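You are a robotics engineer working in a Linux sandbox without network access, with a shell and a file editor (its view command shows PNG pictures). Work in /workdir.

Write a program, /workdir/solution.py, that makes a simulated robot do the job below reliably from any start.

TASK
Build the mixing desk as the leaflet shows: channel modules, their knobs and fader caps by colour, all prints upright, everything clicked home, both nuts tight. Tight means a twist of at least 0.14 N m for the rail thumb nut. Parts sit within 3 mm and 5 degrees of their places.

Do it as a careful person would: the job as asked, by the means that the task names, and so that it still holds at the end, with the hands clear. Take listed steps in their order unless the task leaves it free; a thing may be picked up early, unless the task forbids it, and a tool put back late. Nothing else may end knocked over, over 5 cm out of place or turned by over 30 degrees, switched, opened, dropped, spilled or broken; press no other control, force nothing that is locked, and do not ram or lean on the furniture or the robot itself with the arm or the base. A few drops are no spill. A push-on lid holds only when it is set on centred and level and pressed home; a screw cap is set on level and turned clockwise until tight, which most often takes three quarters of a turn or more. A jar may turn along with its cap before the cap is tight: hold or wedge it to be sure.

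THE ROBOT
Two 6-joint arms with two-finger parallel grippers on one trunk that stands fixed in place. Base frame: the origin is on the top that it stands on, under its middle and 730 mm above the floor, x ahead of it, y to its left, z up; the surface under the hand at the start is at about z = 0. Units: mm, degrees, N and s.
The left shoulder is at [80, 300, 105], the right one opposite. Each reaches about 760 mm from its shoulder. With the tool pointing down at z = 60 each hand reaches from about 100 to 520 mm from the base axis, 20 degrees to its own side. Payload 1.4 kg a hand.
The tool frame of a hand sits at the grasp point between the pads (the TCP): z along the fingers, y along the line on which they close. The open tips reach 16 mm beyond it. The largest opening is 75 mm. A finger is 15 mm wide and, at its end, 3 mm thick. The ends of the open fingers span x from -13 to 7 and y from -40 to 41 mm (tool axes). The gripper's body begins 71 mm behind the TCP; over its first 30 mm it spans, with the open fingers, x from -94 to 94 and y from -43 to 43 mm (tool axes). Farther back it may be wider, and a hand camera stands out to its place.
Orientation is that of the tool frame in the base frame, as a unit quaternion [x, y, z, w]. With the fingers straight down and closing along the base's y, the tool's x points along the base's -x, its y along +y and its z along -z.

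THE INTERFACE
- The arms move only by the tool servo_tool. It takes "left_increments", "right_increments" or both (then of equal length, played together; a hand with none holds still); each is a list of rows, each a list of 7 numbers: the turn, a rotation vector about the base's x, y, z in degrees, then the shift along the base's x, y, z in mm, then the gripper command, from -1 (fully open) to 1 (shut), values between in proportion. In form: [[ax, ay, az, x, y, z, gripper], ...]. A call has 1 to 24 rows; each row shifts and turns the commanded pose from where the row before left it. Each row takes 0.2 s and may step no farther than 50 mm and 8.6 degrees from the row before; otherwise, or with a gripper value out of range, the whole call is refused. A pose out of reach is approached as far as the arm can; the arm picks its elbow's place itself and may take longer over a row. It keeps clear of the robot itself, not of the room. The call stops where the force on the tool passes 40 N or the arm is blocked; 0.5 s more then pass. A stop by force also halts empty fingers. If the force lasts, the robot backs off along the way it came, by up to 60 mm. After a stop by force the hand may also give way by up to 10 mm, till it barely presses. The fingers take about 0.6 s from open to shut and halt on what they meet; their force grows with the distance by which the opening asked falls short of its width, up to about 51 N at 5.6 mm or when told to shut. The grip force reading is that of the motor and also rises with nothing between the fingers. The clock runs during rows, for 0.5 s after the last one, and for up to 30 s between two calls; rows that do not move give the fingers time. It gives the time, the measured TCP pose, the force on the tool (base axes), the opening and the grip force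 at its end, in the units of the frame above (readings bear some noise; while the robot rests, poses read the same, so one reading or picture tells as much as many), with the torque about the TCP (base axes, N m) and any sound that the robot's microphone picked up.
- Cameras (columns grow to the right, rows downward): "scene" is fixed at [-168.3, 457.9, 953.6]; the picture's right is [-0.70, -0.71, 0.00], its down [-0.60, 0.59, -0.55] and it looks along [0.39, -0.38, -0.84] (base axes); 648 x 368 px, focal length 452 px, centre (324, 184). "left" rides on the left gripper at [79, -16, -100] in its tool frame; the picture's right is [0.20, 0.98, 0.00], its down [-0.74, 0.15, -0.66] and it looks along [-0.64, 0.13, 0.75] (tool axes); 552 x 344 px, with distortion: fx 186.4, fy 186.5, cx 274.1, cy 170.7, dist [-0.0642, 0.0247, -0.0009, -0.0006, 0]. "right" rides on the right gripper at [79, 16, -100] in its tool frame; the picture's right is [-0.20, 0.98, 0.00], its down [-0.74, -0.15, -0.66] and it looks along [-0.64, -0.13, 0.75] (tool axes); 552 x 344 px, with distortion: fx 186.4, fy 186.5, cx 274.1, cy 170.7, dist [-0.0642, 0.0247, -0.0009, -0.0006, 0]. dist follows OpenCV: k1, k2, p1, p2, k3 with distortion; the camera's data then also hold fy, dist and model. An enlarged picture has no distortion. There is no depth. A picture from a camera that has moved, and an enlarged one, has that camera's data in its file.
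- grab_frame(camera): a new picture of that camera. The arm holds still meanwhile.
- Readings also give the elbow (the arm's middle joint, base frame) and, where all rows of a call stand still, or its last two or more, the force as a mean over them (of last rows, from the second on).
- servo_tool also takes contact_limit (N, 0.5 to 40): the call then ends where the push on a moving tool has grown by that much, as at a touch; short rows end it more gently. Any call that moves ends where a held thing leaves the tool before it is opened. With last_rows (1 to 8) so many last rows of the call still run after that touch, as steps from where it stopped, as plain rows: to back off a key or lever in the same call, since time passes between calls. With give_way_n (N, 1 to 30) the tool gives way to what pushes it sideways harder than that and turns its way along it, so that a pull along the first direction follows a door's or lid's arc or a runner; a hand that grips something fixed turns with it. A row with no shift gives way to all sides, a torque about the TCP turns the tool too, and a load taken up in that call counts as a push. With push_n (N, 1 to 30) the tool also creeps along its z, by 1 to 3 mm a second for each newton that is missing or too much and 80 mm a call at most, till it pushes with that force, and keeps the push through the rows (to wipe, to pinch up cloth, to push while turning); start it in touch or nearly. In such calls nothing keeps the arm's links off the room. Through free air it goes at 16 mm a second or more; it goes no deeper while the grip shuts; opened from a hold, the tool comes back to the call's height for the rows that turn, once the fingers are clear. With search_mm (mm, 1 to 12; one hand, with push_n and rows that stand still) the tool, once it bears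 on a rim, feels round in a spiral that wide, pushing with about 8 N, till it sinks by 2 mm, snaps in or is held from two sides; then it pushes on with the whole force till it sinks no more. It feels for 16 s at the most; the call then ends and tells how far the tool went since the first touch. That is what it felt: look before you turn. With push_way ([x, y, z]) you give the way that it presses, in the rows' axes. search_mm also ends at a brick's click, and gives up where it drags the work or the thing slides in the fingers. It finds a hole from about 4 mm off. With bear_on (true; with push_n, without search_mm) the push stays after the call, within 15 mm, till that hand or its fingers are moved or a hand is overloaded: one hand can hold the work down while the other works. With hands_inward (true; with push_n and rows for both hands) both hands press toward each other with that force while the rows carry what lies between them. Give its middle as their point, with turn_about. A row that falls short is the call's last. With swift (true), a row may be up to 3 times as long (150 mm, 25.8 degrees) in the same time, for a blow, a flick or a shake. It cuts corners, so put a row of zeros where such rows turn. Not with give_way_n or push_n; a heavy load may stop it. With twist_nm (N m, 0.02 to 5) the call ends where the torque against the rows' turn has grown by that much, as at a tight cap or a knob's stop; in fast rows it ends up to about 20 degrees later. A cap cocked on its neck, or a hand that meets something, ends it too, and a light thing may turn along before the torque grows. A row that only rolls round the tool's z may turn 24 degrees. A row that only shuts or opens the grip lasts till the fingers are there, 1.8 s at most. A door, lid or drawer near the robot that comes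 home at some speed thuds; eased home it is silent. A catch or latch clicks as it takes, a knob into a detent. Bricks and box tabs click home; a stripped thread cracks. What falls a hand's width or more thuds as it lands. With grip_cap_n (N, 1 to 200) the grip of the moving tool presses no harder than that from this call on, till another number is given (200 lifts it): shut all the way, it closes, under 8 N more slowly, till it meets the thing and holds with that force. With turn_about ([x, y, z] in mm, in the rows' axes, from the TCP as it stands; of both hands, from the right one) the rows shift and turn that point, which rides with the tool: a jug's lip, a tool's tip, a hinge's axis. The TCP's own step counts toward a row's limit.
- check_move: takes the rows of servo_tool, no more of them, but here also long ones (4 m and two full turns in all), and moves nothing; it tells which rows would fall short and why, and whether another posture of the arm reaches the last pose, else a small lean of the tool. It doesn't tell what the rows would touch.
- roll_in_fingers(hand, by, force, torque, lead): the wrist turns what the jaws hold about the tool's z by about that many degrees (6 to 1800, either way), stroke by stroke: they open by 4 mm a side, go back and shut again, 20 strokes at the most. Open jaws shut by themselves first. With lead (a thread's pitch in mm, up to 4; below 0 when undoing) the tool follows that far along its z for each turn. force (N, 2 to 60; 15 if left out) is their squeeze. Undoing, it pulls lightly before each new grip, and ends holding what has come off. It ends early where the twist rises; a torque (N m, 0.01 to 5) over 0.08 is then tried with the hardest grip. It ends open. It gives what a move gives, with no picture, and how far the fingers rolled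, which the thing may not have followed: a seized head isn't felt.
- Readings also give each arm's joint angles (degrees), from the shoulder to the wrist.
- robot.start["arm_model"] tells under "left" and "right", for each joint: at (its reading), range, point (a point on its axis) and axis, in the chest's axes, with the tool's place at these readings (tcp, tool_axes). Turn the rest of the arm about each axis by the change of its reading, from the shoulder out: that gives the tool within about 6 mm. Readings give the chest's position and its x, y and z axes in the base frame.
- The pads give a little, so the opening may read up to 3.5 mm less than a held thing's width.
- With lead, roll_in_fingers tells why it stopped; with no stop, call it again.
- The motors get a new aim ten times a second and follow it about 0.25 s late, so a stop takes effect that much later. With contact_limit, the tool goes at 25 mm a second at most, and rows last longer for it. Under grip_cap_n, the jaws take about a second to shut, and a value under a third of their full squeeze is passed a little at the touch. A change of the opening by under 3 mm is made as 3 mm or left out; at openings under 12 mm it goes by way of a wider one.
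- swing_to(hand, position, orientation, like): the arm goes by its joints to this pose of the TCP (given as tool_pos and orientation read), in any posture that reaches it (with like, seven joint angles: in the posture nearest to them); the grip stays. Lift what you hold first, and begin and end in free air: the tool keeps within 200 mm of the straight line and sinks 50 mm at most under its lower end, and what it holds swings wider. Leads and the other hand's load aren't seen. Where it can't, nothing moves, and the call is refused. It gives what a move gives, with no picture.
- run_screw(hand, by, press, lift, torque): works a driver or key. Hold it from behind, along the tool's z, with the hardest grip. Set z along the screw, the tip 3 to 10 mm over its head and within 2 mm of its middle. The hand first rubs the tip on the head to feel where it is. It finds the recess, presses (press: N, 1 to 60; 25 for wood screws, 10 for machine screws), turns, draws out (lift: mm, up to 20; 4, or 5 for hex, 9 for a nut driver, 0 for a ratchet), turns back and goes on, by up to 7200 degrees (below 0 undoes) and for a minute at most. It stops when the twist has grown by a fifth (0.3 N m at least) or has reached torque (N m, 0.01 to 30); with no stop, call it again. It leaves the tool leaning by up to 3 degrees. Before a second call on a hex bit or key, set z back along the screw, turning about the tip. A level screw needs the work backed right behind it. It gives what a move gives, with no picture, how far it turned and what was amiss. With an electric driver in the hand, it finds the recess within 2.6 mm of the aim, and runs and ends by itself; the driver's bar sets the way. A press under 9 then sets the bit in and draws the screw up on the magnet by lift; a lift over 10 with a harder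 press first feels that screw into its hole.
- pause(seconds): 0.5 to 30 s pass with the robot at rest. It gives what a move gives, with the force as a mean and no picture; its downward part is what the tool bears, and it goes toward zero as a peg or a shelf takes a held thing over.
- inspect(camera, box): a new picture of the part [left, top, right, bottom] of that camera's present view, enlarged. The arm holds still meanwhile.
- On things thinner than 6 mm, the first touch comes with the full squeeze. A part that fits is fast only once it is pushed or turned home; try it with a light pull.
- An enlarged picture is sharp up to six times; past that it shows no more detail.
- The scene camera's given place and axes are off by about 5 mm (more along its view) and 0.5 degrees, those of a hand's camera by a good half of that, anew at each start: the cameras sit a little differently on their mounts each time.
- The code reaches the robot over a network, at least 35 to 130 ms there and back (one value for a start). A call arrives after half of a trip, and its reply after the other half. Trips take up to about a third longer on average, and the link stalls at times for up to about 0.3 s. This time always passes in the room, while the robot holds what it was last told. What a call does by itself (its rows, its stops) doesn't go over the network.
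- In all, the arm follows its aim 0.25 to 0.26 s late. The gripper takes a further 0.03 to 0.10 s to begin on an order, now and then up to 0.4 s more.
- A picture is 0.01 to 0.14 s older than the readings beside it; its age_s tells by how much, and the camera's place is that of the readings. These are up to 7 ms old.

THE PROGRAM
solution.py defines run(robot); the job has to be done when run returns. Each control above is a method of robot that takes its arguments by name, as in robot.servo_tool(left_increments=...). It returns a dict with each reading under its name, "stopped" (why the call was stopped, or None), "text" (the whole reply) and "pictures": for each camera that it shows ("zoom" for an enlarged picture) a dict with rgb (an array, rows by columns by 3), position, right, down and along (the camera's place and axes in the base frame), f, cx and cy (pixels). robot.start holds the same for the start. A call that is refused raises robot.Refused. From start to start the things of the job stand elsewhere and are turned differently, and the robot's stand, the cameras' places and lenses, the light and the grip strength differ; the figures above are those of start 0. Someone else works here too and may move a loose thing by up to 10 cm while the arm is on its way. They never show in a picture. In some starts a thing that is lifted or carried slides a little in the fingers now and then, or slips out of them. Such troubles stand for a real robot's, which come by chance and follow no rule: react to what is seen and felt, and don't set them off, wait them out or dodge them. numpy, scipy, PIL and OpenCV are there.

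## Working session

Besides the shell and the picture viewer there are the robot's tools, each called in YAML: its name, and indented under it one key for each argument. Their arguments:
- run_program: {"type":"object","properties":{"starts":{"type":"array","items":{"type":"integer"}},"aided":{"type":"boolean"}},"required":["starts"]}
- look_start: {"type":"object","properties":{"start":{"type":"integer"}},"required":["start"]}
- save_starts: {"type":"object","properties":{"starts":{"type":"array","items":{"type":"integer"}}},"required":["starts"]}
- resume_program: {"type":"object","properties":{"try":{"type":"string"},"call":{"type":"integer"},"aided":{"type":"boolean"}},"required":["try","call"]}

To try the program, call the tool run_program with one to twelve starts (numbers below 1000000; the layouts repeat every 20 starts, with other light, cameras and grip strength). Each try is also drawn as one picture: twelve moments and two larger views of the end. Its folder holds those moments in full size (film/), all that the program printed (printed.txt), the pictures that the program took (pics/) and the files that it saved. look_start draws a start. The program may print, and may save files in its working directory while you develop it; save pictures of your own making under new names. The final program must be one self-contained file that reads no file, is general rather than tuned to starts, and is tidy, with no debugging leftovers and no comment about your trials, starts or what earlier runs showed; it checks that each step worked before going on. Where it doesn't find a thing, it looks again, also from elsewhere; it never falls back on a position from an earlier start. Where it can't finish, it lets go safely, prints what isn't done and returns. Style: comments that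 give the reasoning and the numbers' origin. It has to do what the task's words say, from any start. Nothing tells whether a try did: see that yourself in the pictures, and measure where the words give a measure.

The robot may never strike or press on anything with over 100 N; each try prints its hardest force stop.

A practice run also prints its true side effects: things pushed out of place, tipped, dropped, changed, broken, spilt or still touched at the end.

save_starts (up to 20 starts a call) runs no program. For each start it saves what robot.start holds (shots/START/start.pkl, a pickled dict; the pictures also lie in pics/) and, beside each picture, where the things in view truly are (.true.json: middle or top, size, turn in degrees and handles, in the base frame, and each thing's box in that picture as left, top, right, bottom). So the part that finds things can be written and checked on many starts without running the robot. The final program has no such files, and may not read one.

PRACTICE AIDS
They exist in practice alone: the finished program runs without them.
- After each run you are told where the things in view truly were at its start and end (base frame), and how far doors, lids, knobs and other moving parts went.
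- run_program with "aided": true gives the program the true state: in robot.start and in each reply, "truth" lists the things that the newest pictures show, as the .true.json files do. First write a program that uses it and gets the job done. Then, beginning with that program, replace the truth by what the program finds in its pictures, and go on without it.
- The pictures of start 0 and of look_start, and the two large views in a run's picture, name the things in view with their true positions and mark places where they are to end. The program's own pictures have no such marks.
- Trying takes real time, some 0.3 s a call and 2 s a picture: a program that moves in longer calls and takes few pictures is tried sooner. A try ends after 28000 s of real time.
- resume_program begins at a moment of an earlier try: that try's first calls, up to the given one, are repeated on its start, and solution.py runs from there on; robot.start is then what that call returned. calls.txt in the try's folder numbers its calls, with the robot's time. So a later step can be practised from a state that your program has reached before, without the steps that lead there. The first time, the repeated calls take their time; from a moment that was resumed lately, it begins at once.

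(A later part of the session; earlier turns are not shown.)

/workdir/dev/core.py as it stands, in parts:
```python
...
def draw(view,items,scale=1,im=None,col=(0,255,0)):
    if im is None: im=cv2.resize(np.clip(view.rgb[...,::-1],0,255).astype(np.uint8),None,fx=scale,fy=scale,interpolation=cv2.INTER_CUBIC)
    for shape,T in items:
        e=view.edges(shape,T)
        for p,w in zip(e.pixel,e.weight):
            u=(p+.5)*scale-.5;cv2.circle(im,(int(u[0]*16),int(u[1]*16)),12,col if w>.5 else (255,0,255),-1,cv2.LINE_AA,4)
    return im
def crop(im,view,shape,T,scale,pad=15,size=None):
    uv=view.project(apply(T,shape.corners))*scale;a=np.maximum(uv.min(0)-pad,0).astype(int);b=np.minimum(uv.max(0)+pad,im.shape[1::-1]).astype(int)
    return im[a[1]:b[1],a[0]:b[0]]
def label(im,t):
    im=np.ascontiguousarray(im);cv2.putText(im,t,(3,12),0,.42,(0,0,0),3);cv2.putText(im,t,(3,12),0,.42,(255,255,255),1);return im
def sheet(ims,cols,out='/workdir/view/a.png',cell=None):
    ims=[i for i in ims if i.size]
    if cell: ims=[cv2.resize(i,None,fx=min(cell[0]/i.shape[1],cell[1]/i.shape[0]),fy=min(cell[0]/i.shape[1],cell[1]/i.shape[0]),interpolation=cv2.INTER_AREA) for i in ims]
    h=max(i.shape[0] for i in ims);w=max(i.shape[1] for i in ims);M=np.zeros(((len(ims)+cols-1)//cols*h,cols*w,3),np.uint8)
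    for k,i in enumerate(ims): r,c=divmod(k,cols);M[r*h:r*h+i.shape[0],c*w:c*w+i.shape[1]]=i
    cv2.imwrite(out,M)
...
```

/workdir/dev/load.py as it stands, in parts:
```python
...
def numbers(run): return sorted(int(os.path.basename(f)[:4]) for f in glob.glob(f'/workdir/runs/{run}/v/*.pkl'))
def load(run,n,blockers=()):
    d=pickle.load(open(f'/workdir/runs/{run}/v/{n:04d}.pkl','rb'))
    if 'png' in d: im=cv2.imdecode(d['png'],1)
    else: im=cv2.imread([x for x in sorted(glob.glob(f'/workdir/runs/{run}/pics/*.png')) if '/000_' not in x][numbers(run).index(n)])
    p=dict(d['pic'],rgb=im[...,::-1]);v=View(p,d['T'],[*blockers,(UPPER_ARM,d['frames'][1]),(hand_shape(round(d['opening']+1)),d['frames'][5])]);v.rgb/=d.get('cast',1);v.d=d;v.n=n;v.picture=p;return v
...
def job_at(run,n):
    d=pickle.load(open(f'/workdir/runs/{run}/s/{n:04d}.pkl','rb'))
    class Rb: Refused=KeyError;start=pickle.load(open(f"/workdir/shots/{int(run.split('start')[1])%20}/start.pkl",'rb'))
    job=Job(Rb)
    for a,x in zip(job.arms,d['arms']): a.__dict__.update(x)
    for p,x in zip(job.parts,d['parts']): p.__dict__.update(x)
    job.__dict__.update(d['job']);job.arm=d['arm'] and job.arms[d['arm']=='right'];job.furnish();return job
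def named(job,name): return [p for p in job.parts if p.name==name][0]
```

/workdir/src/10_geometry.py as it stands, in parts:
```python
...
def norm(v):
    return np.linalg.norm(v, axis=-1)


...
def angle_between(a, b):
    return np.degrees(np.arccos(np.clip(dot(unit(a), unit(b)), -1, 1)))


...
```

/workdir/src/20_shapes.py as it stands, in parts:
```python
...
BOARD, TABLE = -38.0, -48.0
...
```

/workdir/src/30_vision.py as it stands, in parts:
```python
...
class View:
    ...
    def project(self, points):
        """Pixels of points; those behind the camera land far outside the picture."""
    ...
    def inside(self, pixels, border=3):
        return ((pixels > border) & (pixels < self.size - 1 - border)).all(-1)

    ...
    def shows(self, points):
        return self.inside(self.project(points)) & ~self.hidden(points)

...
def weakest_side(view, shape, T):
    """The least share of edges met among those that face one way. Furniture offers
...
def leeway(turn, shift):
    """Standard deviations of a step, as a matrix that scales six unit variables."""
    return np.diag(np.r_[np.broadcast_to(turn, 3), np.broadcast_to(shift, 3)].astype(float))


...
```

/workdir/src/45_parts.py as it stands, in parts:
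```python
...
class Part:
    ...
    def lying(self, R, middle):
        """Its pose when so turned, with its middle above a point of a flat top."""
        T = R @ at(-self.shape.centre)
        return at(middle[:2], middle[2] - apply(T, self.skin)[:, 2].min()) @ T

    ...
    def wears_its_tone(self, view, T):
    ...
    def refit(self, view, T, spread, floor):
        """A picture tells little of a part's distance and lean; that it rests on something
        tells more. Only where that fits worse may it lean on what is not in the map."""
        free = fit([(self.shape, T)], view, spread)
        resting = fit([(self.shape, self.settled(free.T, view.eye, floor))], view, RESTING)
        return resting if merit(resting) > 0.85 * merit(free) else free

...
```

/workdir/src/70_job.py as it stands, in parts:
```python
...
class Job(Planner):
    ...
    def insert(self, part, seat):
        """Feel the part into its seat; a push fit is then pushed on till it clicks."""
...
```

```bash
cd /workdir; grep -n "master\|SURVEY\|PRINT" runs/028_start81/log.txt | cut -c1-170 | head -40; echo; for s in 83 84 86 88 89 91 93 94 95 97 98; do echo $s $(grep -c SURVEY runs/028_start$s/log.txt) $(grep "study master" runs/028_start$s/log.txt | head -1 | cut -c1-140); done
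```

```text
1:[  132 c48] SURVEY 20 red module [0. 0. 0.]
426:[ 2776 c955] SURVEY 1 battery [0. 0. 0.]
427:[ 2967 c1019] study master knob 1019 False [ -39.6 -288.1  -28. ] tilt 1.7 ev [0. 0.]
428:[ 3187 c1079] study master knob 1079 False [ -41.5 -290.   -27.7] tilt 2.3 ev [0. 0.]
437:[ 3296 c1110] PRINT battery: stopped in row 6 (right hand): the held thing left the tool; the commanded pose is now the measured one
440:[ 3306 c1117] SURVEY 1 battery [ -77.6 -290.9   38.6]
479:[ 3476 c1196] snapshot 1196 master knob
480:[ 3476 c1196] SURVEY 1 master knob [0. 0. 0.]
481:[ 3667 c1281] study master knob 1281 True [ -46.1 -288.2  -19.3] tilt 9.5 ev [36.  5.]
482:[ 3671 c1283] study master knob 1283 False [ -46.1 -288.2  -19.3] tilt 9.5 ev [36.  5.]
483:[ 3871 c1374] PRINT master knob: it is not to be found
485:[ 3908 c1378] snapshot 1378 master knob
486:[ 3908 c1378] SURVEY 1 master knob [ -46.1 -288.2  -19.3]
487:[ 4017 c1434] study master knob 1434 True [ -42.1 -288.9  -28.4] tilt 0.9 ev [54. 15.]
488:[ 4021 c1436] study master knob 1436 False [ -42.1 -288.9  -28.4] tilt 0.9 ev [54. 15.]
489:[ 4049 c1449] study master knob 1449 False [ -41.8 -291.3  -28.2] tilt 6.4 ev [0. 0.]
490:[ 4095 c1470] study master knob 1470 True [33.3 44.5 51.6] tilt 43.5 ev [39. 38.]
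491:[ 4097 c1471] study master knob 1471 True [32.8 44.  52. ] tilt 43.4 ev [79. 73.]
492:[ 4109 c1476] study master knob 1476 False [32.8 44.  52. ] tilt 43.4 ev [79. 73.]
493:[ 4297 c1574] PRINT master knob: it is not to be found
495:[ 4330 c1578] snapshot 1578 master knob
496:[ 4330 c1578] SURVEY 1 master knob [32.8 44.  52. ]
497:[ 4694 c1739] PRINT master knob: it is not to be found
499:[ 4729 c1743] snapshot 1743 master knob
500:[ 4729 c1743] SURVEY 1 master knob [32.8 44.  52. ]
501:[ 5006 c1877] PRINT TIME CAP

83 9 [ 326 c109] study master knob 109 True [ -24.9 -314.6 -28.8] tilt 0.4 ev [45. 25.]
84 5 [ 149 c61] study master knob 61 True [ -27.7 -306.8 -28.5] tilt 0.6 ev [40. -4.]
86 5 [ 197 c68] study master knob 68 True [ -28.1 -284.4 -28.8] tilt 0.1 ev [47. 13.]
88 4 [ 203 c78] study master knob 78 True [ -42.2 -290.9 -28.5] tilt 1.0 ev [60. 20.]
89 4 [ 154 c57] study master knob 57 False [ -40.4 -287.5 -25.8] tilt 1.6 ev [0. 0.]
91 3 [ 203 c71] study master knob 71 True [ -56.8 -284.5 -29. ] tilt 0.6 ev [51. 22.]
93 6 [ 171 c59] study master knob 59 True [ -38.8 -276.2 -28.5] tilt 0.9 ev [38. -0.]
94 6 [ 303 c111] study master knob 111 True [ -58.2 -317.8 -28.3] tilt 1.2 ev [36. 4.]
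95 13 [ 206 c70] study master knob 70 True [ -26.1 -313. -28.2] tilt 0.8 ev [65. 12.]
97 20 [ 237 c71] study master knob 71 True [ -40.7 -290.4 -28.9] tilt 0.3 ev [66. 14.]
98 3 [ 213 c72] study master knob 72 True [ -39.5 -290.6 -28.4] tilt 0.3 ev [63. 12.]
```

```bash
cd /workdir; cat dev/core.py dev/hook.py dev/sh.py; cat src/30_vision.py
```

```text
import glob,pickle,time,sys,json,os
for f in sorted(glob.glob('/workdir/src/*.py')): exec(compile(open(f).read(),f,'exec'))
np.set_printoptions(suppress=True,linewidth=200,precision=2)
cv2.setNumThreads(1)
def draw(view,items,scale=1,im=None,col=(0,255,0)):
    if im is None: im=cv2.resize(np.clip(view.rgb[...,::-1],0,255).astype(np.uint8),None,fx=scale,fy=scale,interpolation=cv2.INTER_CUBIC)
    for shape,T in items:
        e=view.edges(shape,T)
        for p,w in zip(e.pixel,e.weight):
            u=(p+.5)*scale-.5;cv2.circle(im,(int(u[0]*16),int(u[1]*16)),12,col if w>.5 else (255,0,255),-1,cv2.LINE_AA,4)
    return im
def crop(im,view,shape,T,scale,pad=15,size=None):
    uv=view.project(apply(T,shape.corners))*scale;a=np.maximum(uv.min(0)-pad,0).astype(int);b=np.minimum(uv.max(0)+pad,im.shape[1::-1]).astype(int)
    return im[a[1]:b[1],a[0]:b[0]]
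def label(im,t):
    im=np.ascontiguousarray(im);cv2.putText(im,t,(3,12),0,.42,(0,0,0),3);cv2.putText(im,t,(3,12),0,.42,(255,255,255),1);return im
def sheet(ims,cols,out='/workdir/view/a.png',cell=None):
    ims=[i for i in ims if i.size]
    if cell: ims=[cv2.resize(i,None,fx=min(cell[0]/i.shape[1],cell[1]/i.shape[0]),fy=min(cell[0]/i.shape[1],cell[1]/i.shape[0]),interpolation=cv2.INTER_AREA) for i in ims]
    h=max(i.shape[0] for i in ims);w=max(i.shape[1] for i in ims);M=np.zeros(((len(ims)+cols-1)//cols*h,cols*w,3),np.uint8)
    for k,i in enumerate(ims): r,c=divmod(k,cols);M[r*h:r*h+i.shape[0],c*w:c*w+i.shape[1]]=i
    cv2.imwrite(out,M)
def truth(s):
    out={}
    for f in glob.glob(f'/workdir/shots/{s%20}/pics/*.true.json'):
        for t in json.load(open(f))['things']: out[(t['name'],tuple(t['centre']))]=t
    return list(out.values())
def desk_true(s):
    b=[t for t in truth(s) if t['name']=='blue channel module'][0]['centre'];return at(b[0]-51,b[1]-261,48)
def pfit(build,P,keys,sets,spread,iters=4,reach=(4,3,2,2),quiet=False):
    """sets: list of [view, T]; fits params and poses"""
    from scipy.spatial import cKDTree
    P=dict(P)
    for it in range(iters):
        S=build(P);dS=[build({**P,k:P[k]+1e-3}) for k in keys];H=np.eye(len(keys))*.05;g=np.zeros(len(keys));sc=[]
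        for st in sets:
            v=st[0];f=fit([(S,st[1])],v,spread,rough=it==0);sc.append(f.score)
            e=v.edges(S,f.T)
            if len(e.pixel)<3: continue
            o,c=nearest_edges(v,e,reach[min(it,len(reach)-1)]);loc=apply(inv(f.T),e.points)
            idx=cKDTree(S.points+S.soft[:,None]*S.out).query(loc)[1]
            B=np.stack([dot(((d.points+d.soft[:,None]*d.out-S.points-S.soft[:,None]*S.out)[idx]*1e3)@f.T[:3,:3].T,e.gain) if len(d.points)==len(S.points) else 0*o for d in dS],1)
            A=slopes(e,apply(f.T,S.centre))@spread;r=o;W=e.weight*c/(1+(o/1.5)**2)
            K=np.linalg.solve((A.T*W)@A+np.eye(6)*2,(A.T*W)@np.c_[B,r]);M=np.c_[B,r];N=(M.T*W)@M-((A.T*W)@M).T@K
            H+=N[:-1,:-1];g+=N[:-1,-1];st[1]=f.T
        d=np.linalg.solve(H,g)
        for k,x in zip(keys,d):P[k]+=float(np.clip(x,-1,1))
    sd=np.sqrt(np.diag(np.linalg.inv(H)))
    if not quiet: print(' '.join(f'{k}={P[k]:.2f}({s:.2f})' for k,s in zip(keys,sd)));print('scores',np.array(sc))
    return P
"""dev layer: logs pictures with their model poses"""
import core,pickle,time,os
from core import *
T0=time.time()
LOG=open('log.txt','a',buffering=1)
def log(*a): print(f'[{time.time()-T0:5.0f} c{Proxy.n}]',*a,file=LOG)
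class Proxy:
    n=0;truth=None
    def __init__(s,r): s._r=r;s.start=r.start;s.Refused=r.Refused;s.last=r.start
    def __getattr__(s,k):
        f=getattr(s._r,k)
        def g(**kw):
            r=f(**kw);Proxy.n+=1
            if 'left_tool_pos' in r: s.last=r
            Proxy.truth=r.get('truth')
            if r.get('stopped'): log('STOPPED',r['stopped'])
            for l in r['text'].splitlines():
                if l.startswith('heard'): log(l)
            return r
        return g
os.makedirs('v',exist_ok=True)
_init=View.__init__
def init(s,picture,T,blockers=()): _init(s,picture,T,blockers);s.picture=picture
View.__init__=init
_look=Arm.look
def look(s,*a,**k):
    v=_look(s,*a,**k);v.n=Proxy.n;v.truth=Proxy.truth
    pickle.dump(dict(truth=v.truth,png=cv2.imencode('.png',v.picture['rgb'][...,::-1])[1],pic={k:x for k,x in v.picture.items() if k!='rgb'},T=v.T,q=s.q,arm=s.name,opening=s.opening,errors=s.errors,cast=s.cast,stand=s.stand,mount=s.mount,frames=s.frames(s.q)),open(f'v/{v.n:04d}.pkl','wb'))
    return v
Arm.look=look
TRAIL=open('trail.pkl','ab')
_play=Arm.play
def play(s,path,*a,**k):
    a0=s.aim
    try: _play(s,path,*a,**k)
    finally: pickle.dump(('play',Proxy.n,s.name,a0,s.aim,s.q,s.force,s.torque,s.opening),TRAIL);TRAIL.flush()
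Arm.play=play
"""sh.py RUN n n n ... : sheet of the pictures"""
import sys;sys.path.insert(0,'/workdir/dev')
from load import *
run=sys.argv[1];N=numbers(run);ns=[min(N,key=lambda x:abs(x-int(a))) for a in sys.argv[2:]]
ims=[label(draw(load(run,n),[]),str(n)) for n in ns]
sheet(ims,3 if len(ims)>4 else 2,cell=(460,287) if len(ims)>4 else None)


# --------------------------------------------------------------------------
# Fitting shapes to pictures by their edges
# --------------------------------------------------------------------------

# Edge strength is the step in brightness per pixel over the brightness itself.
# Grain gives about 0.01, a clean edge 0.05 to 0.4.
CLEAR_EDGE = 0.05
# Blur and lighting make a part look larger or smaller by this much (mm) all round.
SIZE_DOUBT = 0.1

Edges = namedtuple("Edges", "pixel across gain points hue light loose weight length")
Fit = namedtuple("Fit", "T score length information covariance")
CHANCE = np.random.default_rng(0).standard_normal((500, 6))

# Range of hue (degrees) and least saturation of each paint. The table's wood
# has a hue of about 35 and a saturation of up to 0.5.
TONES = {"red": (-20, 13, 0.45), "orange": (13, 32, 0.62), "yellow": (39, 66, 0.53),
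         "green": (95, 170, 0.3), "blue": (200, 245, 0.36)}


def tones(rgb):
    """For each paint, which pixels of a picture have it."""
    hue, saturation, value = cv2.split(cv2.cvtColor(rgb, cv2.COLOR_RGB2HSV))
    return {name: ((hue - low) % 360 < high - low) & (saturation > least) & (value > 35)
            for name, (low, high, least) in TONES.items()}


class View:
    """A picture, the camera's pose and the (shape, pose) pairs that may hide things in it."""

    def __init__(self, picture, T, blockers=()):
        self.T, self.blockers = T, list(blockers)
        self.focal = np.array([picture["f"], picture.get("fy", picture["f"])])
        # The given centre counts from the picture's corner, arrays from a pixel's middle.
        self.centre = np.array([picture["cx"], picture["cy"]]) - 0.5
        self.dist = picture.get("dist", np.zeros(5))
        self.rgb = cv2.GaussianBlur(picture["rgb"].astype(np.float32), (0, 0), 0.6)
        self.size = np.array(self.rgb.shape[1::-1])

    @property
    def eye(self):
        return place(self.T)

    def behind(self, blockers):
        """The same view with more things that may hide others."""
        view = copy.copy(self)
        view.blockers = [*self.blockers, *blockers]
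        return view

    def tones(self):
        return tones(self.rgb)

    def taken(self):
        """A mask of the known parts, with a margin."""
        solids = [(s, T) for shape, T in self.blockers if shape.marks for s in shape.solids]
        return cv2.dilate(self.covered((s, T) for s, T in solids if s.hue.any()), disc(4))

    def project(self, points):
        """Pixels of points; those behind the camera land far outside the picture."""
        local = (points - self.eye) @ self.T[:3, :3]
        depth = np.maximum(local[..., 2], 1e-3)
        x, y = (np.clip(local[..., k] / depth, -3, 3) for k in (0, 1))
        k1, k2, p1, p2, k3 = self.dist
        r = x * x + y * y
        bulge = 1 + r * (k1 + r * (k2 + r * k3))
        bent = [x * bulge + 2 * p1 * x * y + p2 * (r + 2 * x * x),
                y * bulge + 2 * p2 * x * y + p1 * (r + 2 * y * y)]
        return np.stack(bent, -1) * self.focal + self.centre

    def rays(self, pixels):
        K = np.array([[self.focal[0], 0, self.centre[0]], [0, self.focal[1], self.centre[1]],
                      [0, 0, 1]])
        flat = cv2.undistortPoints(np.reshape(pixels, (-1, 1, 2)).astype(float), K, self.dist)
        return unit(np.c_[flat[:, 0], np.ones(len(flat))] @ self.T[:3, :3].T)

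    def inside(self, pixels, border=3):
        return ((pixels > border) & (pixels < self.size - 1 - border)).all(-1)

    def colours(self, pixels):
        """The colours at a two-dimensional array of pixels."""
        return cv2.remap(self.rgb, pixels.astype(np.float32), None, cv2.INTER_CUBIC,
                         borderMode=cv2.BORDER_REPLICATE)

    def shows(self, points):
        return self.inside(self.project(points)) & ~self.hidden(points)

    def paint(self, points):
        """The colours at those of the points that are in view."""
        column, row = np.rint(self.project(points[self.shows(points)])).astype(int).T
        return self.rgb[row, column]

    def hidden(self, points, others=()):
        hidden = np.zeros(len(points), bool)
        for shape, T in (*self.blockers, *others):
            back = inv(T)
            hidden |= shape.hides(apply(back, points), apply(back, self.eye), -0.15)
        return hidden

    def shows_well(self, points):
        """Which points are near, seen steeply enough and clear of the border and the hand."""
        around = points + 15 * np.array([X, Y, -X, -Y])[:, None]
        shown = self.inside(self.project(around), 10).all(0) & ~self.hidden(points)
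        shown &= self.hidden(around.reshape(-1, 3) + 40 * Z).reshape(4, -1).sum(0) == 0
        return shown & (norm(self.eye - points) < 400) & (angle_between(self.eye - points, Z) < 52)

    def covered(self, solids):
        """A mask of the pixels that (solid, pose) pairs take up."""
        mask = np.zeros(self.size[::-1], np.uint8)
        for solid, T in solids:
            points = apply(T, solid.hull)
            points = points[angle_between(points - self.eye, self.T[:3, 2]) < 80]
            if len(points):
                cv2.fillConvexPoly(mask, cv2.convexHull(self.project(points).astype(np.int32)), 1)
        return mask

    def edges(self, shape, T, others=()):
        """The points of a shape's outline, creases and marks that this picture shows."""
        eye = apply(inv(T), self.eye)
        way = unit(eye - shape.points)
        front1, front2 = dot(way, shape.n1), dot(way, shape.n2)
        rim = (front1 > 0) != (front2 > 0)
        flat = (np.minimum(front1, front2) > 0.12) & shape.sharp
        i = np.flatnonzero((rim | flat) & (shape.seen > 0))
        side = unit(np.cross(shape.along[i], way[i]))
        side *= np.sign(dot(side, shape.out[i]) + 1e-9)[:, None]
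        local = shape.points[i] + shape.soft[i, None] * np.where(rim[i, None], side, shape.out[i])
        keep = self.inside(self.project(apply(T, local)))
        keep[keep] = ~shape.hides(local[keep], eye, -0.15, shape.owner[i[keep]])
        keep[keep] = ~self.hidden(apply(T, local[keep]), others)
        i, points, side = i[keep], apply(T, local[keep]), side[keep] @ T[:3, :3].T
        pixel = self.project(points)
        rates = np.stack([self.project(points + 0.1 * e) - pixel for e in np.eye(3)], -1) * 10
        tangent = unit(dot(rates, (shape.along[i] @ T[:3, :3].T)[:, None]))
        across = tangent[:, ::-1] * [1, -1]
        gain = (rates * across[..., None]).sum(1)
        sign = np.sign(dot(gain, side))[:, None]
        crease, mark = ~rim[i] & (shape.owner[i] >= 0), shape.owner[i] < 0
        hue = shape.hue[i] * ~crease[:, None]
        # Any step counts where nothing is known about the two sides, and a little otherwise.
        known = (norm(hue) > 0) | (shape.light[i] != 0)
        loose = np.where(known, np.where(mark, 0, 0.25), 1)
        weight = shape.seen[i] * np.where(crease, 0.3, 1)
        if shape.mirrors:
            rise = np.maximum(shape.n1[i] @ T[2, :3], shape.n2[i] @ T[2, :3])
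            weight = np.where(mark, 3, np.interp(rise, (0.3, 0.7), (0.2, 1)))
        return Edges(pixel, across * sign, gain * sign, points, hue, shape.light[i], loose, weight,
                     shape.length[i])

    def responses(self, edges, offsets):
        """How much the picture looks like each edge at the offsets (px) across it."""
        step = offsets[1] - offsets[0]
        pixels = edges.pixel[:, None] + edges.across[:, None] * offsets[:, None]
        beside = edges.across[:, None, ::-1] * [1, -1]
        profile = sum(self.colours(pixels + k * beside) for k in (-1.2, 0, 1.2)) / 3
        change = gaussian_filter1d(profile, 0.7 / step, axis=1, order=1, mode="nearest") / step
        level = gaussian_filter1d(profile.mean(-1), 3 / step, axis=1, mode="nearest") + 20
        light = change.mean(-1)
        # Shade scales a colour; what is left of the change is one of hue.
        tint = change - profile * (light / (profile.mean(-1) + 1))[..., None]
        wanted = -1.5 * dot(tint, edges.hue[:, None]) - light * edges.light[:, None]
        anything = np.sqrt(light ** 2 + 2 * dot(tint, tint))
        return (np.maximum(wanted, 0) + edges.loose[:, None] * anything) / level


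def clarity(response):
    return response ** 2 / (response ** 2 + (CLEAR_EDGE / 2) ** 2)


def nearest_edges(view, edges, reach):
    """Offset (px) and clarity of the best edge within reach of each expected one."""
    offsets = np.arange(-reach - 2, reach + 2.01, 0.5)
    R = view.responses(edges, offsets)
    before, here, after = R[:, :-2], R[:, 1:-1], R[:, 2:]
    peak = (here >= before) & (here > after) & (abs(offsets[1:-1]) <= reach)
    worth = peak * np.sqrt(here) * np.exp(-0.5 * (offsets[1:-1] / reach) ** 2)
    rows, k = np.arange(len(R)), worth.argmax(1)
    a, b, c = before[rows, k], here[rows, k], after[rows, k]
    fine = np.clip(0.25 * (c - a) / (2 * b - a - c + 1e-9), -0.5, 0.5)
    return offsets[k + 1] + fine, clarity(b) * peak[rows, k]


def weakest_side(view, shape, T):
    """The least share of edges met among those that face one way. Furniture offers
    long straight edges, but seldom ones that close all round."""
    edges = view.edges(shape, T)
    met = nearest_edges(view, edges, 2 + round(0.2 * np.median(norm(edges.gain))))[1]
    facing = np.maximum(edges.across @ circle(1, 0, sides=12)[:, :2].T, 0) ** 6
    length = edges.weight * edges.length
    return (((length * met) @ facing + 2) / (length @ facing + 2)).min()


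def slopes(edges, pivot):
    """Pixels by which each edge moves across itself for a unit of each part of a step."""
    return np.c_[np.radians(np.cross(edges.points - pivot, edges.gain)), edges.gain]


def leeway(turn, shift):
    """Standard deviations of a step, as a matrix that scales six unit variables."""
    return np.diag(np.r_[np.broadcast_to(turn, 3), np.broadcast_to(shift, 3)].astype(float))


def search(view, edges, pivot, spread):
    """The step within the spread that lays most edges on the picture's, and their share.

    Edges are taken to move only across themselves, so one strip of pixels for
    each serves all guesses. The guesses close in on the best in five rounds.
    """
    edges = Edges(*(column[::1 + len(edges.pixel) // 300] for column in edges))
    J = slopes(edges, pivot) @ spread
    sway = np.median(norm(J))
    reach = int(np.clip(3 * sway + 3, 5, 60))
    R = clarity(view.responses(edges, np.arange(-reach, reach + 1.0)))
    best, rows = np.zeros(6), np.arange(len(R))
    for width in (1.2, 0.7, 0.4, 0.2, 0.1):
        slack = max(0.35 * width * sway, 0.6)
        blurred = gaussian_filter1d(maximum_filter1d(R, 1 + 2 * int(slack / 2), axis=1), slack, 1)
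        guesses = np.vstack([best, best + width * CHANCE])
        k = np.clip(np.rint(guesses @ J.T).astype(int) + reach, 0, 2 * reach)
        worth = blurred[rows, k] @ edges.weight * np.exp(-0.008 * dot(guesses, guesses))
        best = guesses[worth.argmax()]
    return best, worth.max() / edges.weight.sum()


def merit(found):
    """Edges met speak for a fit, edges missed against it."""
    return (found.score - 0.35) * found.length


def fit(items, view, spread, pivot=None, rough=True):
    """Move the (shape, pose) pairs as one until their edges lie on the picture's.

    The spread (see leeway) says how far from the given pose the truth may be.
    Returns the first pair's new pose, the share of edges met, their length and,
    for a step about the pivot, the picture's information and the covariance left.
    """
    shape, T = items[0]
    pivot = apply(T, shape.centre) if pivot is None else pivot
    z, result = np.zeros(6), None
    for reach in (None, None, 3, 2, 1.5) if rough else (3, 2, 1.5):
        step = spread @ z
        moved = [(s, nudge(step, pivot) @ P) for s, P in items]
        each = [view.edges(*item, moved[:k] + moved[k + 1:]) for k, item in enumerate(moved)]
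        edges = Edges(*(np.concatenate(column) for column in zip(*each)))
        if len(edges.pixel) < 12:
            return Fit(T, 0.0, 0.0, np.zeros((6, 6)), spread @ spread.T)
        if reach is None:
            narrow = 0.4 if z.any() else 1.0
            z = z + narrow * search(view, edges, pivot + step[3:], narrow * spread)[0]
            continue
        # The models are true to about 0.15 mm, which is more than a pixel when zoomed in.
        scale = np.maximum(1, 0.2 * norm(edges.gain))
        offset, clear = nearest_edges(view, edges, reach * round(np.median(scale)))
        # A seventh unknown lets the whole be a little larger or smaller than its model.
        G = slopes(edges, pivot + step[3:])
        swell = SIZE_DOUBT * dot(edges.gain, edges.points - pivot - step[3:]) / shape.radius
        J, left = np.c_[G @ spread, swell], offset
        # Neighbouring points share their errors: a picture counts as some 60 at most.
        trust = edges.weight * clear * 60 / (60 + len(G)) / (0.5 * scale) ** 2
        for width in (reach, reach / 2, reach / 3):
            w = trust / (1 + (left / (width * scale)) ** 2)
            doubt = inv((J.T * w) @ J + np.eye(7))
            change = doubt @ (J.T @ (w * offset) - np.r_[z, 0])
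            left = offset - J @ change
        z = z + change[:6]
        length = edges.weight * edges.length
        met = length @ (clear * np.exp(-0.5 * (left / scale) ** 2))
        result = Fit(nudge(spread @ z, pivot) @ T, met / length.sum(), length.sum(),
                     (G.T * w) @ G, spread @ doubt[:6, :6] @ spread.T)
    return result
```

```bash
cd /workdir; cat > /tmp/m.py <<'E'
import sys;sys.path.insert(0,'/workdir/dev')
from load import *
run='028_start81';job=job_at(run,1196);p=named(job,'master knob')
P=np.array([-40.5,-289,-28.5]);ims=[]
for n in numbers(run):
    if n<48 or n>1480: continue
    v=load(run,n,job.fixtures)
    if v.focal[0]>400 and v.shows(P[None])[0] and v.inside(v.project(P),80):
        T=p.lying(HERE,np.r_[P[:2],BOARD]);f=fit([(p.shape,T)],v,leeway(3,4));g=p.refit(v,f.T,leeway(3,3),job.floor)
        print(n,round(v.focal[0]),round(norm(v.eye-P)),round(angle_between(v.eye-P,Z)),'%.2f %.0f | %.2f'%(f.score,f.length,g.score),p.wears_its_tone(v,f.T),round(weakest_side(v,p.shape,f.T),2))
        ims.append(label(crop(draw(v,[]),v,p.shape,f.T,1,25),f'{n} {f.score:.2f}'))
sheet(ims[:18],6,cell=(230,230))
E
python /tmp/m.py; sed -n 1,200p src/20_shapes.py | grep -n -A22 "def knob_shape"
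```

```text
58 1075 379 45 0.41 240 | 0.40 True 0.5
118 968 271 25 0.39 240 | 0.42 True 0.51
142 1041 298 30 0.41 240 | 0.42 True 0.42
169 611 347 42 0.28 240 | 0.38 True 0.22
171 602 290 31 0.43 171 | 0.45 True 0.55
180 1108 275 13 0.45 237 | 0.46 True 0.48
185 1085 283 16 0.51 238 | 0.50 True 0.54
193 966 270 18 0.54 197 | 0.53 True 0.37
247 1047 338 40 0.28 139 | 0.28 True 0.34
256 1046 362 39 0.23 167 | 0.28 True 0.4
264 1096 294 13 0.44 237 | 0.46 True 0.52
313 1054 340 38 0.27 213 | 0.29 True 0.36
324 1055 341 38 0.33 240 | 0.36 True 0.41
961 1080 349 32 0.45 240 | 0.45 True 0.52
967 1048 337 41 0.41 222 | 0.39 True 0.35
1019 1062 381 42 0.50 230 | 0.49 True 0.57
1079 969 258 3 0.41 170 | 0.47 True 0.56
1086 1072 303 19 0.46 236 | 0.48 True 0.5
1121 1109 288 25 0.50 200 | 0.50 True 0.58
1127 1009 273 22 0.40 239 | 0.42 True 0.48
1132 1074 314 36 0.27 202 | 0.37 True 0.43
1136 988 286 30 0.32 239 | 0.32 True 0.44
1142 1006 299 29 0.38 240 | 0.43 True 0.47
1146 534 238 62 0.56 216 | 0.54 True 0.4
1151 404 211 59 0.65 240 | 0.65 True 0.53
1208 1055 390 34 0.44 224 | 0.44 True 0.4
1275 1052 387 51 0.49 100 | 0.50 True 0.55
1281 1108 286 25 0.47 228 | 0.46 True 0.49
1283 1049 300 30 0.39 240 | 0.41 True 0.47
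1288 1005 263 9 0.38 235 | 0.38 True 0.56
1301 1071 315 30 0.34 240 | 0.35 True 0.37
1352 1058 397 45 0.37 225 | 0.38 True 0.25
1385 1088 258 24 0.41 185 | 0.41 True 0.3
1390 1092 311 27 0.35 239 | 0.37 True 0.44
1396 986 274 17 0.40 238 | 0.40 True 0.49
1402 1105 373 33 0.50 239 | 0.51 True 0.49
1407 1101 260 24 0.40 240 | 0.41 True 0.54
1413 1059 318 30 0.39 240 | 0.40 True 0.53
1417 1080 330 33 0.34 220 | 0.39 True 0.45
1426 1048 317 31 0.38 240 | 0.39 True 0.56
1434 1062 336 35 0.58 240 | 0.57 True 0.62
1436 1047 291 40 0.29 229 | 0.34 True 0.42
1439 1108 299 10 0.53 169 | 0.52 True 0.57
1449 1105 290 6 0.52 166 | 0.54 True 0.25
115:def knob_shape(radii, height, disc, hue=NO_HUE, light=1):
116-    """A fluted cone with a metal disc on top and the bore beneath."""
117-    marks = [Mark(circle(disc, height), -hue, light), bore(3.1, 0)]
118-    return Shape([drum(radii, (0, height - 0.7), hue=hue)], marks)
119-
120-
121-def cap_shape(colour):
122-    body = box((-11.8, 11.8), (-7.8, 7.8), (0, 16), 1.5, hue=PAINTS[colour])
123-    slot = Mark(rectangle(span(0, 9), span(0, 2.8), 0)[::-1], light=-1)
124-    return Shape([body], [patch((0, 0), (2.3, 14.1), 16, *print_on(colour)), slot], 1.5)
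125-
126-
127-def battery_shape():
128-    """Its marks are the straight strokes of the word BATTERY."""
129-    stems = [(0.9, y, 9.3, y) for y in (26.4, 7.9, 0.7, -4.3, -12.4)]
130-    bars = [(8.6, 11.4, 8.6, -10), (5.1, -5.2, 5.1, -9.8), (1.6, -5.2, 1.6, -10)]
131-    word = strokes(26, 1.6, *stems, *bars, (0.9, 18.2, 9.3, 15.1, 0.9, 11.9),
132-                   (0.9, -22.8, 4.3, -22.8), (9.3, -19.7, 4.3, -22.8, 9.3, -25.9))
133-    body = box((-16.9, 16.9), (-35, 35), (0, 26), 2, hue=ORANGE)
134-    return Shape([body, card(y=(-20.5, 6.5)), card(y=(9.5, 20.5))], word)
135-
136-
137-def meter_shape():
```

View /workdir/view/a.png

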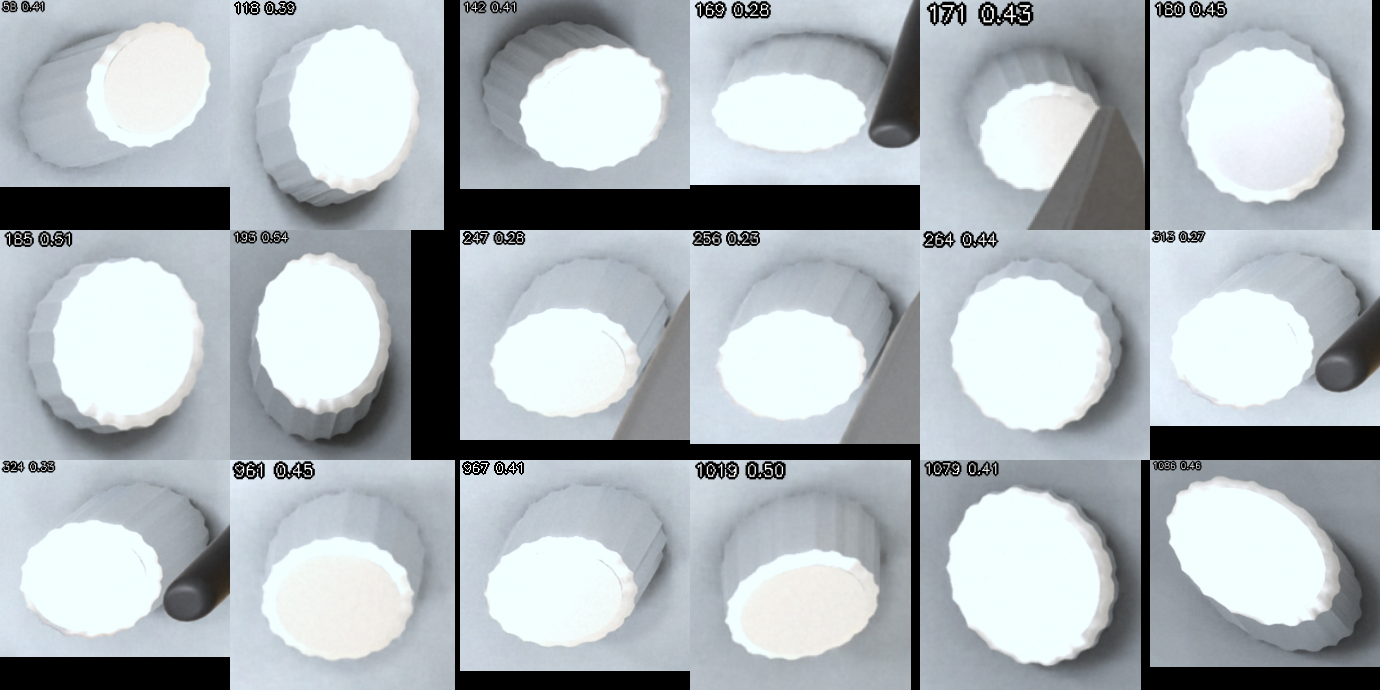

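```bash
cd /workdir; cat src/20_shapes.py; sed -n '/^class Solid/,$p' src/10_geometry.py
```

```text
# --------------------------------------------------------------------------
# The kit. Sizes were measured in enlarged pictures. All places are given from
# the middle of the desk's top: x to the rear, y to the left, z up. A part's
# frame lies in the middle of the face that it sits on and has these axes once
# the part is fitted with its print upright.
# --------------------------------------------------------------------------

def hue_of(*rgb):
    return unit(np.array(rgb) - np.mean(rgb))


PAINTS = {"red": hue_of(200, 45, 45), "yellow": hue_of(235, 200, 40),
          "green": hue_of(50, 160, 80), "blue": hue_of(45, 95, 200)}
WOOD, ORANGE = hue_of(215, 170, 115), hue_of(230, 120, 30)

BOARD, TABLE = -38.0, -48.0
SLOT_PITCH = 52.0
SLOTS = {colour: (-36.0, 113.0 - SLOT_PITCH * i) for i, colour in enumerate(PAINTS)}
STUDS, STUD_HEIGHT = ((36.8, 87.1), (36.8, -16.9)), 40.3
BATTERY_SLOT, METER_SLOT, AERIAL_SOCKET = (84.9, 31.1), (70.9, -104.0), (84.8, 118.7)
BATTERY_SEAT = (85.5, 31.8)
MASTER_SHAFT, PHONES_SHAFT = (-61.2, -106.8), (3.6, -106.8)
MODULE_HEIGHT, TAB_HEIGHT, GAIN_X, FADER_X = 19.7, 7.6, 34.2, -27.7
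CARD_DEPTH, PLUG_DEPTH, SHAFT_HEIGHT, TANG_HEIGHT, RAIL_HEIGHT = 11.0, 15.0, 12.3, 10.2, 20.0
KNOB_GAP, CAP_GAP = 1.5, 1.0
AERIAL_BLOCK, BLOCK_TOP, RACK_TOP = (24.5, -319.4), BOARD + 18, BOARD + 13


def patch(middle, size, z, hue=NO_HUE, light=0):
    return Mark(rectangle(span(middle[0], size[0]), span(middle[1], size[1]), z), hue, light)


def strokes(z, width, *lines, hue=NO_HUE):
    """Dark print: each line is given as x, y, x, y, ... of its corners."""
    marks = []
    for line in lines:
        corners = np.c_[np.reshape(line, (-1, 2)), np.full(len(line) // 2, z)]
        for a, b in zip(corners, corners[1:]):
            side = width / 2 * unit(np.cross(Z, b - a))
            marks.append(Mark([a - side, b - side, b + side, a + side], hue, -1))
    return marks


def bore(radius, z, middle=(0, 0)):
    """The mouth of a hole: on the underside at z = 0, else on top."""
    return Mark(circle(radius, z, middle)[::1 if z else -1], light=-1)


def card(x=span(0, 1.6), y=span(0, 1.6)):
    """The circuit card under a part, which plugs into a slot of the desk."""
    return box(x, y, (-CARD_DEPTH, 0), seen=0.3)


def shaft(middle, z):
    """A potentiometer's shaft with the flat hexagonal nut at its foot."""
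    return [drum((5.8, 5.8), (z, z + 1), middle, 6, seen=0),
            drum((3, 3), (z + 1, z + SHAFT_HEIGHT), middle, 12)]


def desk_shape():
    solids = [box((-110.6, 108.5), (-142, 142), (BOARD, 0), seen=0.3)]
    for y in ((142.7, 152), (-150.9, -140.2)):
        solids.append(box((-112.5, 108.5), y, (BOARD, 1.3), 1.5, hue=WOOD, seen=0.3))
    solids += [drum((2.8, 2.8), (0, STUD_HEIGHT), middle, 12) for middle in STUDS]
    solids += shaft(MASTER_SHAFT, 0) + shaft(PHONES_SHAFT, 0)
    marks = [patch((-103.4, SLOTS[c][1]), (12.4, 35.4), 0, PAINTS[c]) for c in PAINTS]
    frames = [(middle, (77.7, 10.2)) for middle in SLOTS.values()]
    for middle, size in frames + [(BATTERY_SLOT, (10.2, 48)), (METER_SLOT, (36.2, 10.2))]:
        marks += [patch(middle, size, 0, light=1),
                  patch(middle, np.subtract(size, 6.4), 0, light=-1)]
    marks += [Mark(circle(6.9, 0.5, AERIAL_SOCKET), light=1), bore(3.4, 0.5, AERIAL_SOCKET)]
    return Shape(solids, marks, 3)


def board_shape():
    """The board that the desk is fixed to, with the aerial's block and the racks' bars."""
    solids = [box((-166.7, 344), (-348.6, 399), (TABLE, BOARD)),
              box(*(span(middle, 28) for middle in AERIAL_BLOCK), (BOARD, BLOCK_TOP))]
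    bars = [(-9, 10, (176, 402)), (90.7, 10, (176, 402)),
            (91.3, 7, (-340, -281)), (114.8, 7, (-340, -281))]
    solids += [box(span(x, width), y, (BOARD, RACK_TOP)) for x, width, y in bars]
    solids += [box((82, 128), span(y, 7), (BOARD, RACK_TOP)) for y in (-225, -189)]
    return Shape(solids, pitch=6)


def print_on(colour):
    """Hue and lightness of the print: black on yellow, white on the rest."""
    return (NO_HUE, -1) if colour == "yellow" else (-PAINTS[colour], 1)


def module_shape(colour):
    top = MODULE_HEIGHT
    solids = [box((-60, 60), (-17.3, 17.3), (0, top), 0.99, hue=PAINTS[colour]),
              box((60, 82), (-12, 12), (0, TAB_HEIGHT)), card(x=(-35, 35)),
              box(span(FADER_X, 7.8), (-1.05, 1.05), (top, top + TANG_HEIGHT))]
    marks = [patch((-23.8, 0), (55.5, 2.9), top, light=-1)]
    marks += [patch((-50.6 + 6.63 * k, y), (0.8, 5.6), top, *print_on(colour))
              for k in range(9) for y in (-8.9, 8.9)]
    return Shape(solids + shaft((GAIN_X, 0), top), marks, 3)


def rail_shape():
    holes = [bore(3.9, z, (0, y)) for z in (0, RAIL_HEIGHT) for y in (-52, 52)]
    return Shape([box((-9, 9), (-98, 98), (0, RAIL_HEIGHT))], holes, 3, mirrors=True)


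def nut_shape():
    """A knurled drum on a narrower collar."""
    solids = [drum((10.9, 10.9), (3.9, 14.4)), drum((7, 7), (0, 3.9), seen=0.3)]
    return Shape(solids, [bore(3.2, 15), bore(3.2, 0)])


def knob_shape(radii, height, disc, hue=NO_HUE, light=1):
    """A fluted cone with a metal disc on top and the bore beneath."""
    marks = [Mark(circle(disc, height), -hue, light), bore(3.1, 0)]
    return Shape([drum(radii, (0, height - 0.7), hue=hue)], marks)


def cap_shape(colour):
    body = box((-11.8, 11.8), (-7.8, 7.8), (0, 16), 1.5, hue=PAINTS[colour])
    slot = Mark(rectangle(span(0, 9), span(0, 2.8), 0)[::-1], light=-1)
    return Shape([body], [patch((0, 0), (2.3, 14.1), 16, *print_on(colour)), slot], 1.5)


def battery_shape():
    """Its marks are the straight strokes of the word BATTERY."""
    stems = [(0.9, y, 9.3, y) for y in (26.4, 7.9, 0.7, -4.3, -12.4)]
    bars = [(8.6, 11.4, 8.6, -10), (5.1, -5.2, 5.1, -9.8), (1.6, -5.2, 1.6, -10)]
    word = strokes(26, 1.6, *stems, *bars, (0.9, 18.2, 9.3, 15.1, 0.9, 11.9),
                   (0.9, -22.8, 4.3, -22.8), (9.3, -19.7, 4.3, -22.8, 9.3, -25.9))
    body = box((-16.9, 16.9), (-35, 35), (0, 26), 2, hue=ORANGE)
    return Shape([body, card(y=(-20.5, 6.5)), card(y=(9.5, 20.5))], word)


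def meter_shape():
    """Its marks are the face, the scale with its red end, the needle and the letters VU."""
    marks = [patch((0, 0), (31.5, 45.1), 22, light=1),
             *strokes(22, 0.9, (1.3, 18, 5.5, 12, 7.8, 5.5, 8.4, 0, 7.3, -7.5),
                      (3.2, 17.2, -13.8, 4.2)),
             *strokes(22, 1.7, (7.3, -7.5, 5, -13, 1.4, -17.6), hue=PAINTS["red"]),
             *strokes(22, 1.2, (-5.8, 5.6, -11.8, 3.3, -5.8, 1),
                      (-5.8, -0.7, -11.2, -0.7, -11.2, -4.8, -5.8, -4.8))]
    return Shape([box((-19, 19), (-26, 26), (0, 22), 1.5), card(x=(-14.5, 14.5))], marks)


def aerial_shape():
    return Shape([drum((6.5, 4.6), (13.5, 74.5)), drum((6.5, 6.5), (0, 13.5)),
                  drum((3, 3), (-PLUG_DEPTH, 0), sides=12)])
class Solid:
    """A convex body between two anticlockwise rings of points.

    hue: the paint's colour direction, if it has one. soft: the radius by which
    its edges are rounded beyond the rings. seen: how far its edges can be
    trusted to show in a picture (0: it only hides things and is in the way).
    """

    def __init__(self, lower, upper, hue=NO_HUE, soft=0.0, seen=1.0):
        self.lower, self.upper = np.array(lower, float), np.array(upper, float)
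        self.hue, self.soft, self.seen = hue, soft, seen
        self.corners = np.vstack([self.lower, self.upper])
        sides = unit(np.cross(np.roll(self.lower, -1, 0) - self.lower, self.upper - self.lower))
        axis = unit(np.cross(self.lower[1] - self.lower[0], self.lower[2] - self.lower[1]))
        self.normals = np.vstack([sides, -axis, axis])
        anchors = np.vstack([self.lower, self.lower[0], self.upper[0]])
        self.offsets = dot(self.normals, anchors) + soft
        self.centre = self.corners.mean(0)
        self.radius = norm(self.corners - self.centre).max() + soft
        self.hull = self.skin(max(self.radius / 8, 3))

    def edges(self):
        """Each edge's ends, the normals beside it and whether it is a sharp one."""
        n, N = len(self.lower), self.normals
        for i in range(n):
            j = (i + 1) % n
            yield self.lower[i], self.lower[j], N[i], N[n], True
            yield self.upper[i], self.upper[j], N[i], N[n + 1], True
            yield self.lower[j], self.upper[j], N[i], N[j], n <= 8

    def skin(self, pitch):
        """Points all over its surface, about a pitch apart."""
        def between(a, b):
            return np.linspace(a, b, 1 + int(np.ceil(norm(b - a).max() / pitch)))

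        outward = [unit(self.normals[:-2] + np.roll(self.normals[:-2], 1, 0)) + n
                   for n in self.normals[-2:]]
        lower, upper = (ring + self.soft * out
                        for ring, out in zip((self.lower, self.upper), outward))
        rings = np.vstack([between(lower, upper), between(lower, lower.mean(0)),
                           between(upper, upper.mean(0))])
        points = np.vstack([*rings, between(rings, np.roll(rings, -1, 1)).reshape(-1, 3)])
        return points[np.unique(np.floor(points / pitch), axis=0, return_index=True)[1]]

    def gaps(self, points):
        """Distances of points from the solid, never too large; negative inside."""
        return (points @ self.normals.T - self.offsets).max(-1)

    def hides(self, points, eye, margin):
        """Which points the solid, grown by the margin, hides from the eye."""
        start = points @ self.normals.T - self.offsets - margin
        slope = (eye - points) @ self.normals.T
        with np.errstate(divide="ignore", invalid="ignore"):
            t = -start / slope
        enter = np.where(slope < 0, t, 0).max(1)
        leave = np.where(slope >= 0, t, 1).min(1)
        return enter < leave


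def rectangle(x, y, z):
    return [(x[0], y[0], z), (x[1], y[0], z), (x[1], y[1], z), (x[0], y[1], z)]


def circle(radius, z, middle=(0, 0), sides=24):
    a = (np.arange(sides) + 0.5) * 2 * np.pi / sides
    return np.c_[middle[0] + radius * np.cos(a), middle[1] + radius * np.sin(a), np.full(sides, z)]


def span(middle, length):
    return middle - length / 2, middle + length / 2


def box(x, y, z, soft=0.0, **looks):
    x, y, z = ((low + soft, high - soft) for low, high in (x, y, z))
    return Solid(rectangle(x, y, z[0]), rectangle(x, y, z[1]), soft=soft, **looks)


def drum(radii, z, middle=(0, 0), sides=24, **looks):
    return Solid(*(circle(r, height, middle, sides) for r, height in zip(radii, z)), **looks)


# A flat mark: its anticlockwise outline, the hue inside it less the hue
# outside, and whether it is lighter (1) or darker (-1) than its ground.
Mark = namedtuple("Mark", "outline hue light", defaults=(NO_HUE, 0))


class Shape:
    """Solids and marks, with points spread along all their edges.

    mirrors: whether its flanks mirror the table, so that only its top shows well.
    """

    def __init__(self, solids, marks=(), pitch=2.0, mirrors=False):
        self.solids, self.marks, self.mirrors = solids, marks, mirrors
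        rows = []

        def spread_along(a, b, *features):
            count = max(1, round(norm(b - a) / pitch))
            for t in (np.arange(count) + 0.5) / count:
                rows.append((a + t * (b - a), unit(b - a), norm(b - a) / count, *features))

        for index, s in enumerate(solids):
            for a, b, n1, n2, sharp in s.edges():
                spread_along(a, b, n1, n2, unit(n1 + n2), sharp and s.soft < 1, s.hue, 0,
                             s.soft, s.seen, index)
        for mark in marks:
            ring = np.array(mark.outline, float)
            face = unit(np.cross(ring[1] - ring[0], ring[2] - ring[1]))
            for a, b in zip(ring, np.roll(ring, -1, 0)):
                spread_along(a, b, face, face, unit(np.cross(b - a, face)), True, mark.hue,
                             mark.light, 0, 1, -1)
        (self.points, self.along, self.length, self.n1, self.n2, self.out, self.sharp, self.hue,
         self.light, self.soft, self.seen, self.owner) = (np.array(c) for c in zip(*rows))
        self.corners = np.vstack([s.corners for s in solids])
        self.balls = np.array([[*s.centre, s.radius] for s in solids])
        self.centre = solids[0].centre
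        self.radius = max(norm(s.corners - self.centre).max() + s.soft for s in solids)

    def hides(self, points, eye, margin, owner=-1):
        """Which points it hides from the eye; a solid does not hide its own edges."""
        hidden = np.zeros(len(points), bool)
        to_solids = self.balls[:, :3] - eye
        passes = (dot(to_solids, to_solids) - (unit(points - eye) @ to_solids.T) ** 2
                  < (self.balls[:, 3] + abs(margin)) ** 2)
        for index in np.flatnonzero(passes.any(0)):
            near = passes[:, index] & ~hidden & (owner != index)
            hidden[near] = self.solids[index].hides(points[near], eye, margin)
        return hidden

    def gaps(self, points):
        return np.min([s.gaps(points) for s in self.solids], 0)
```

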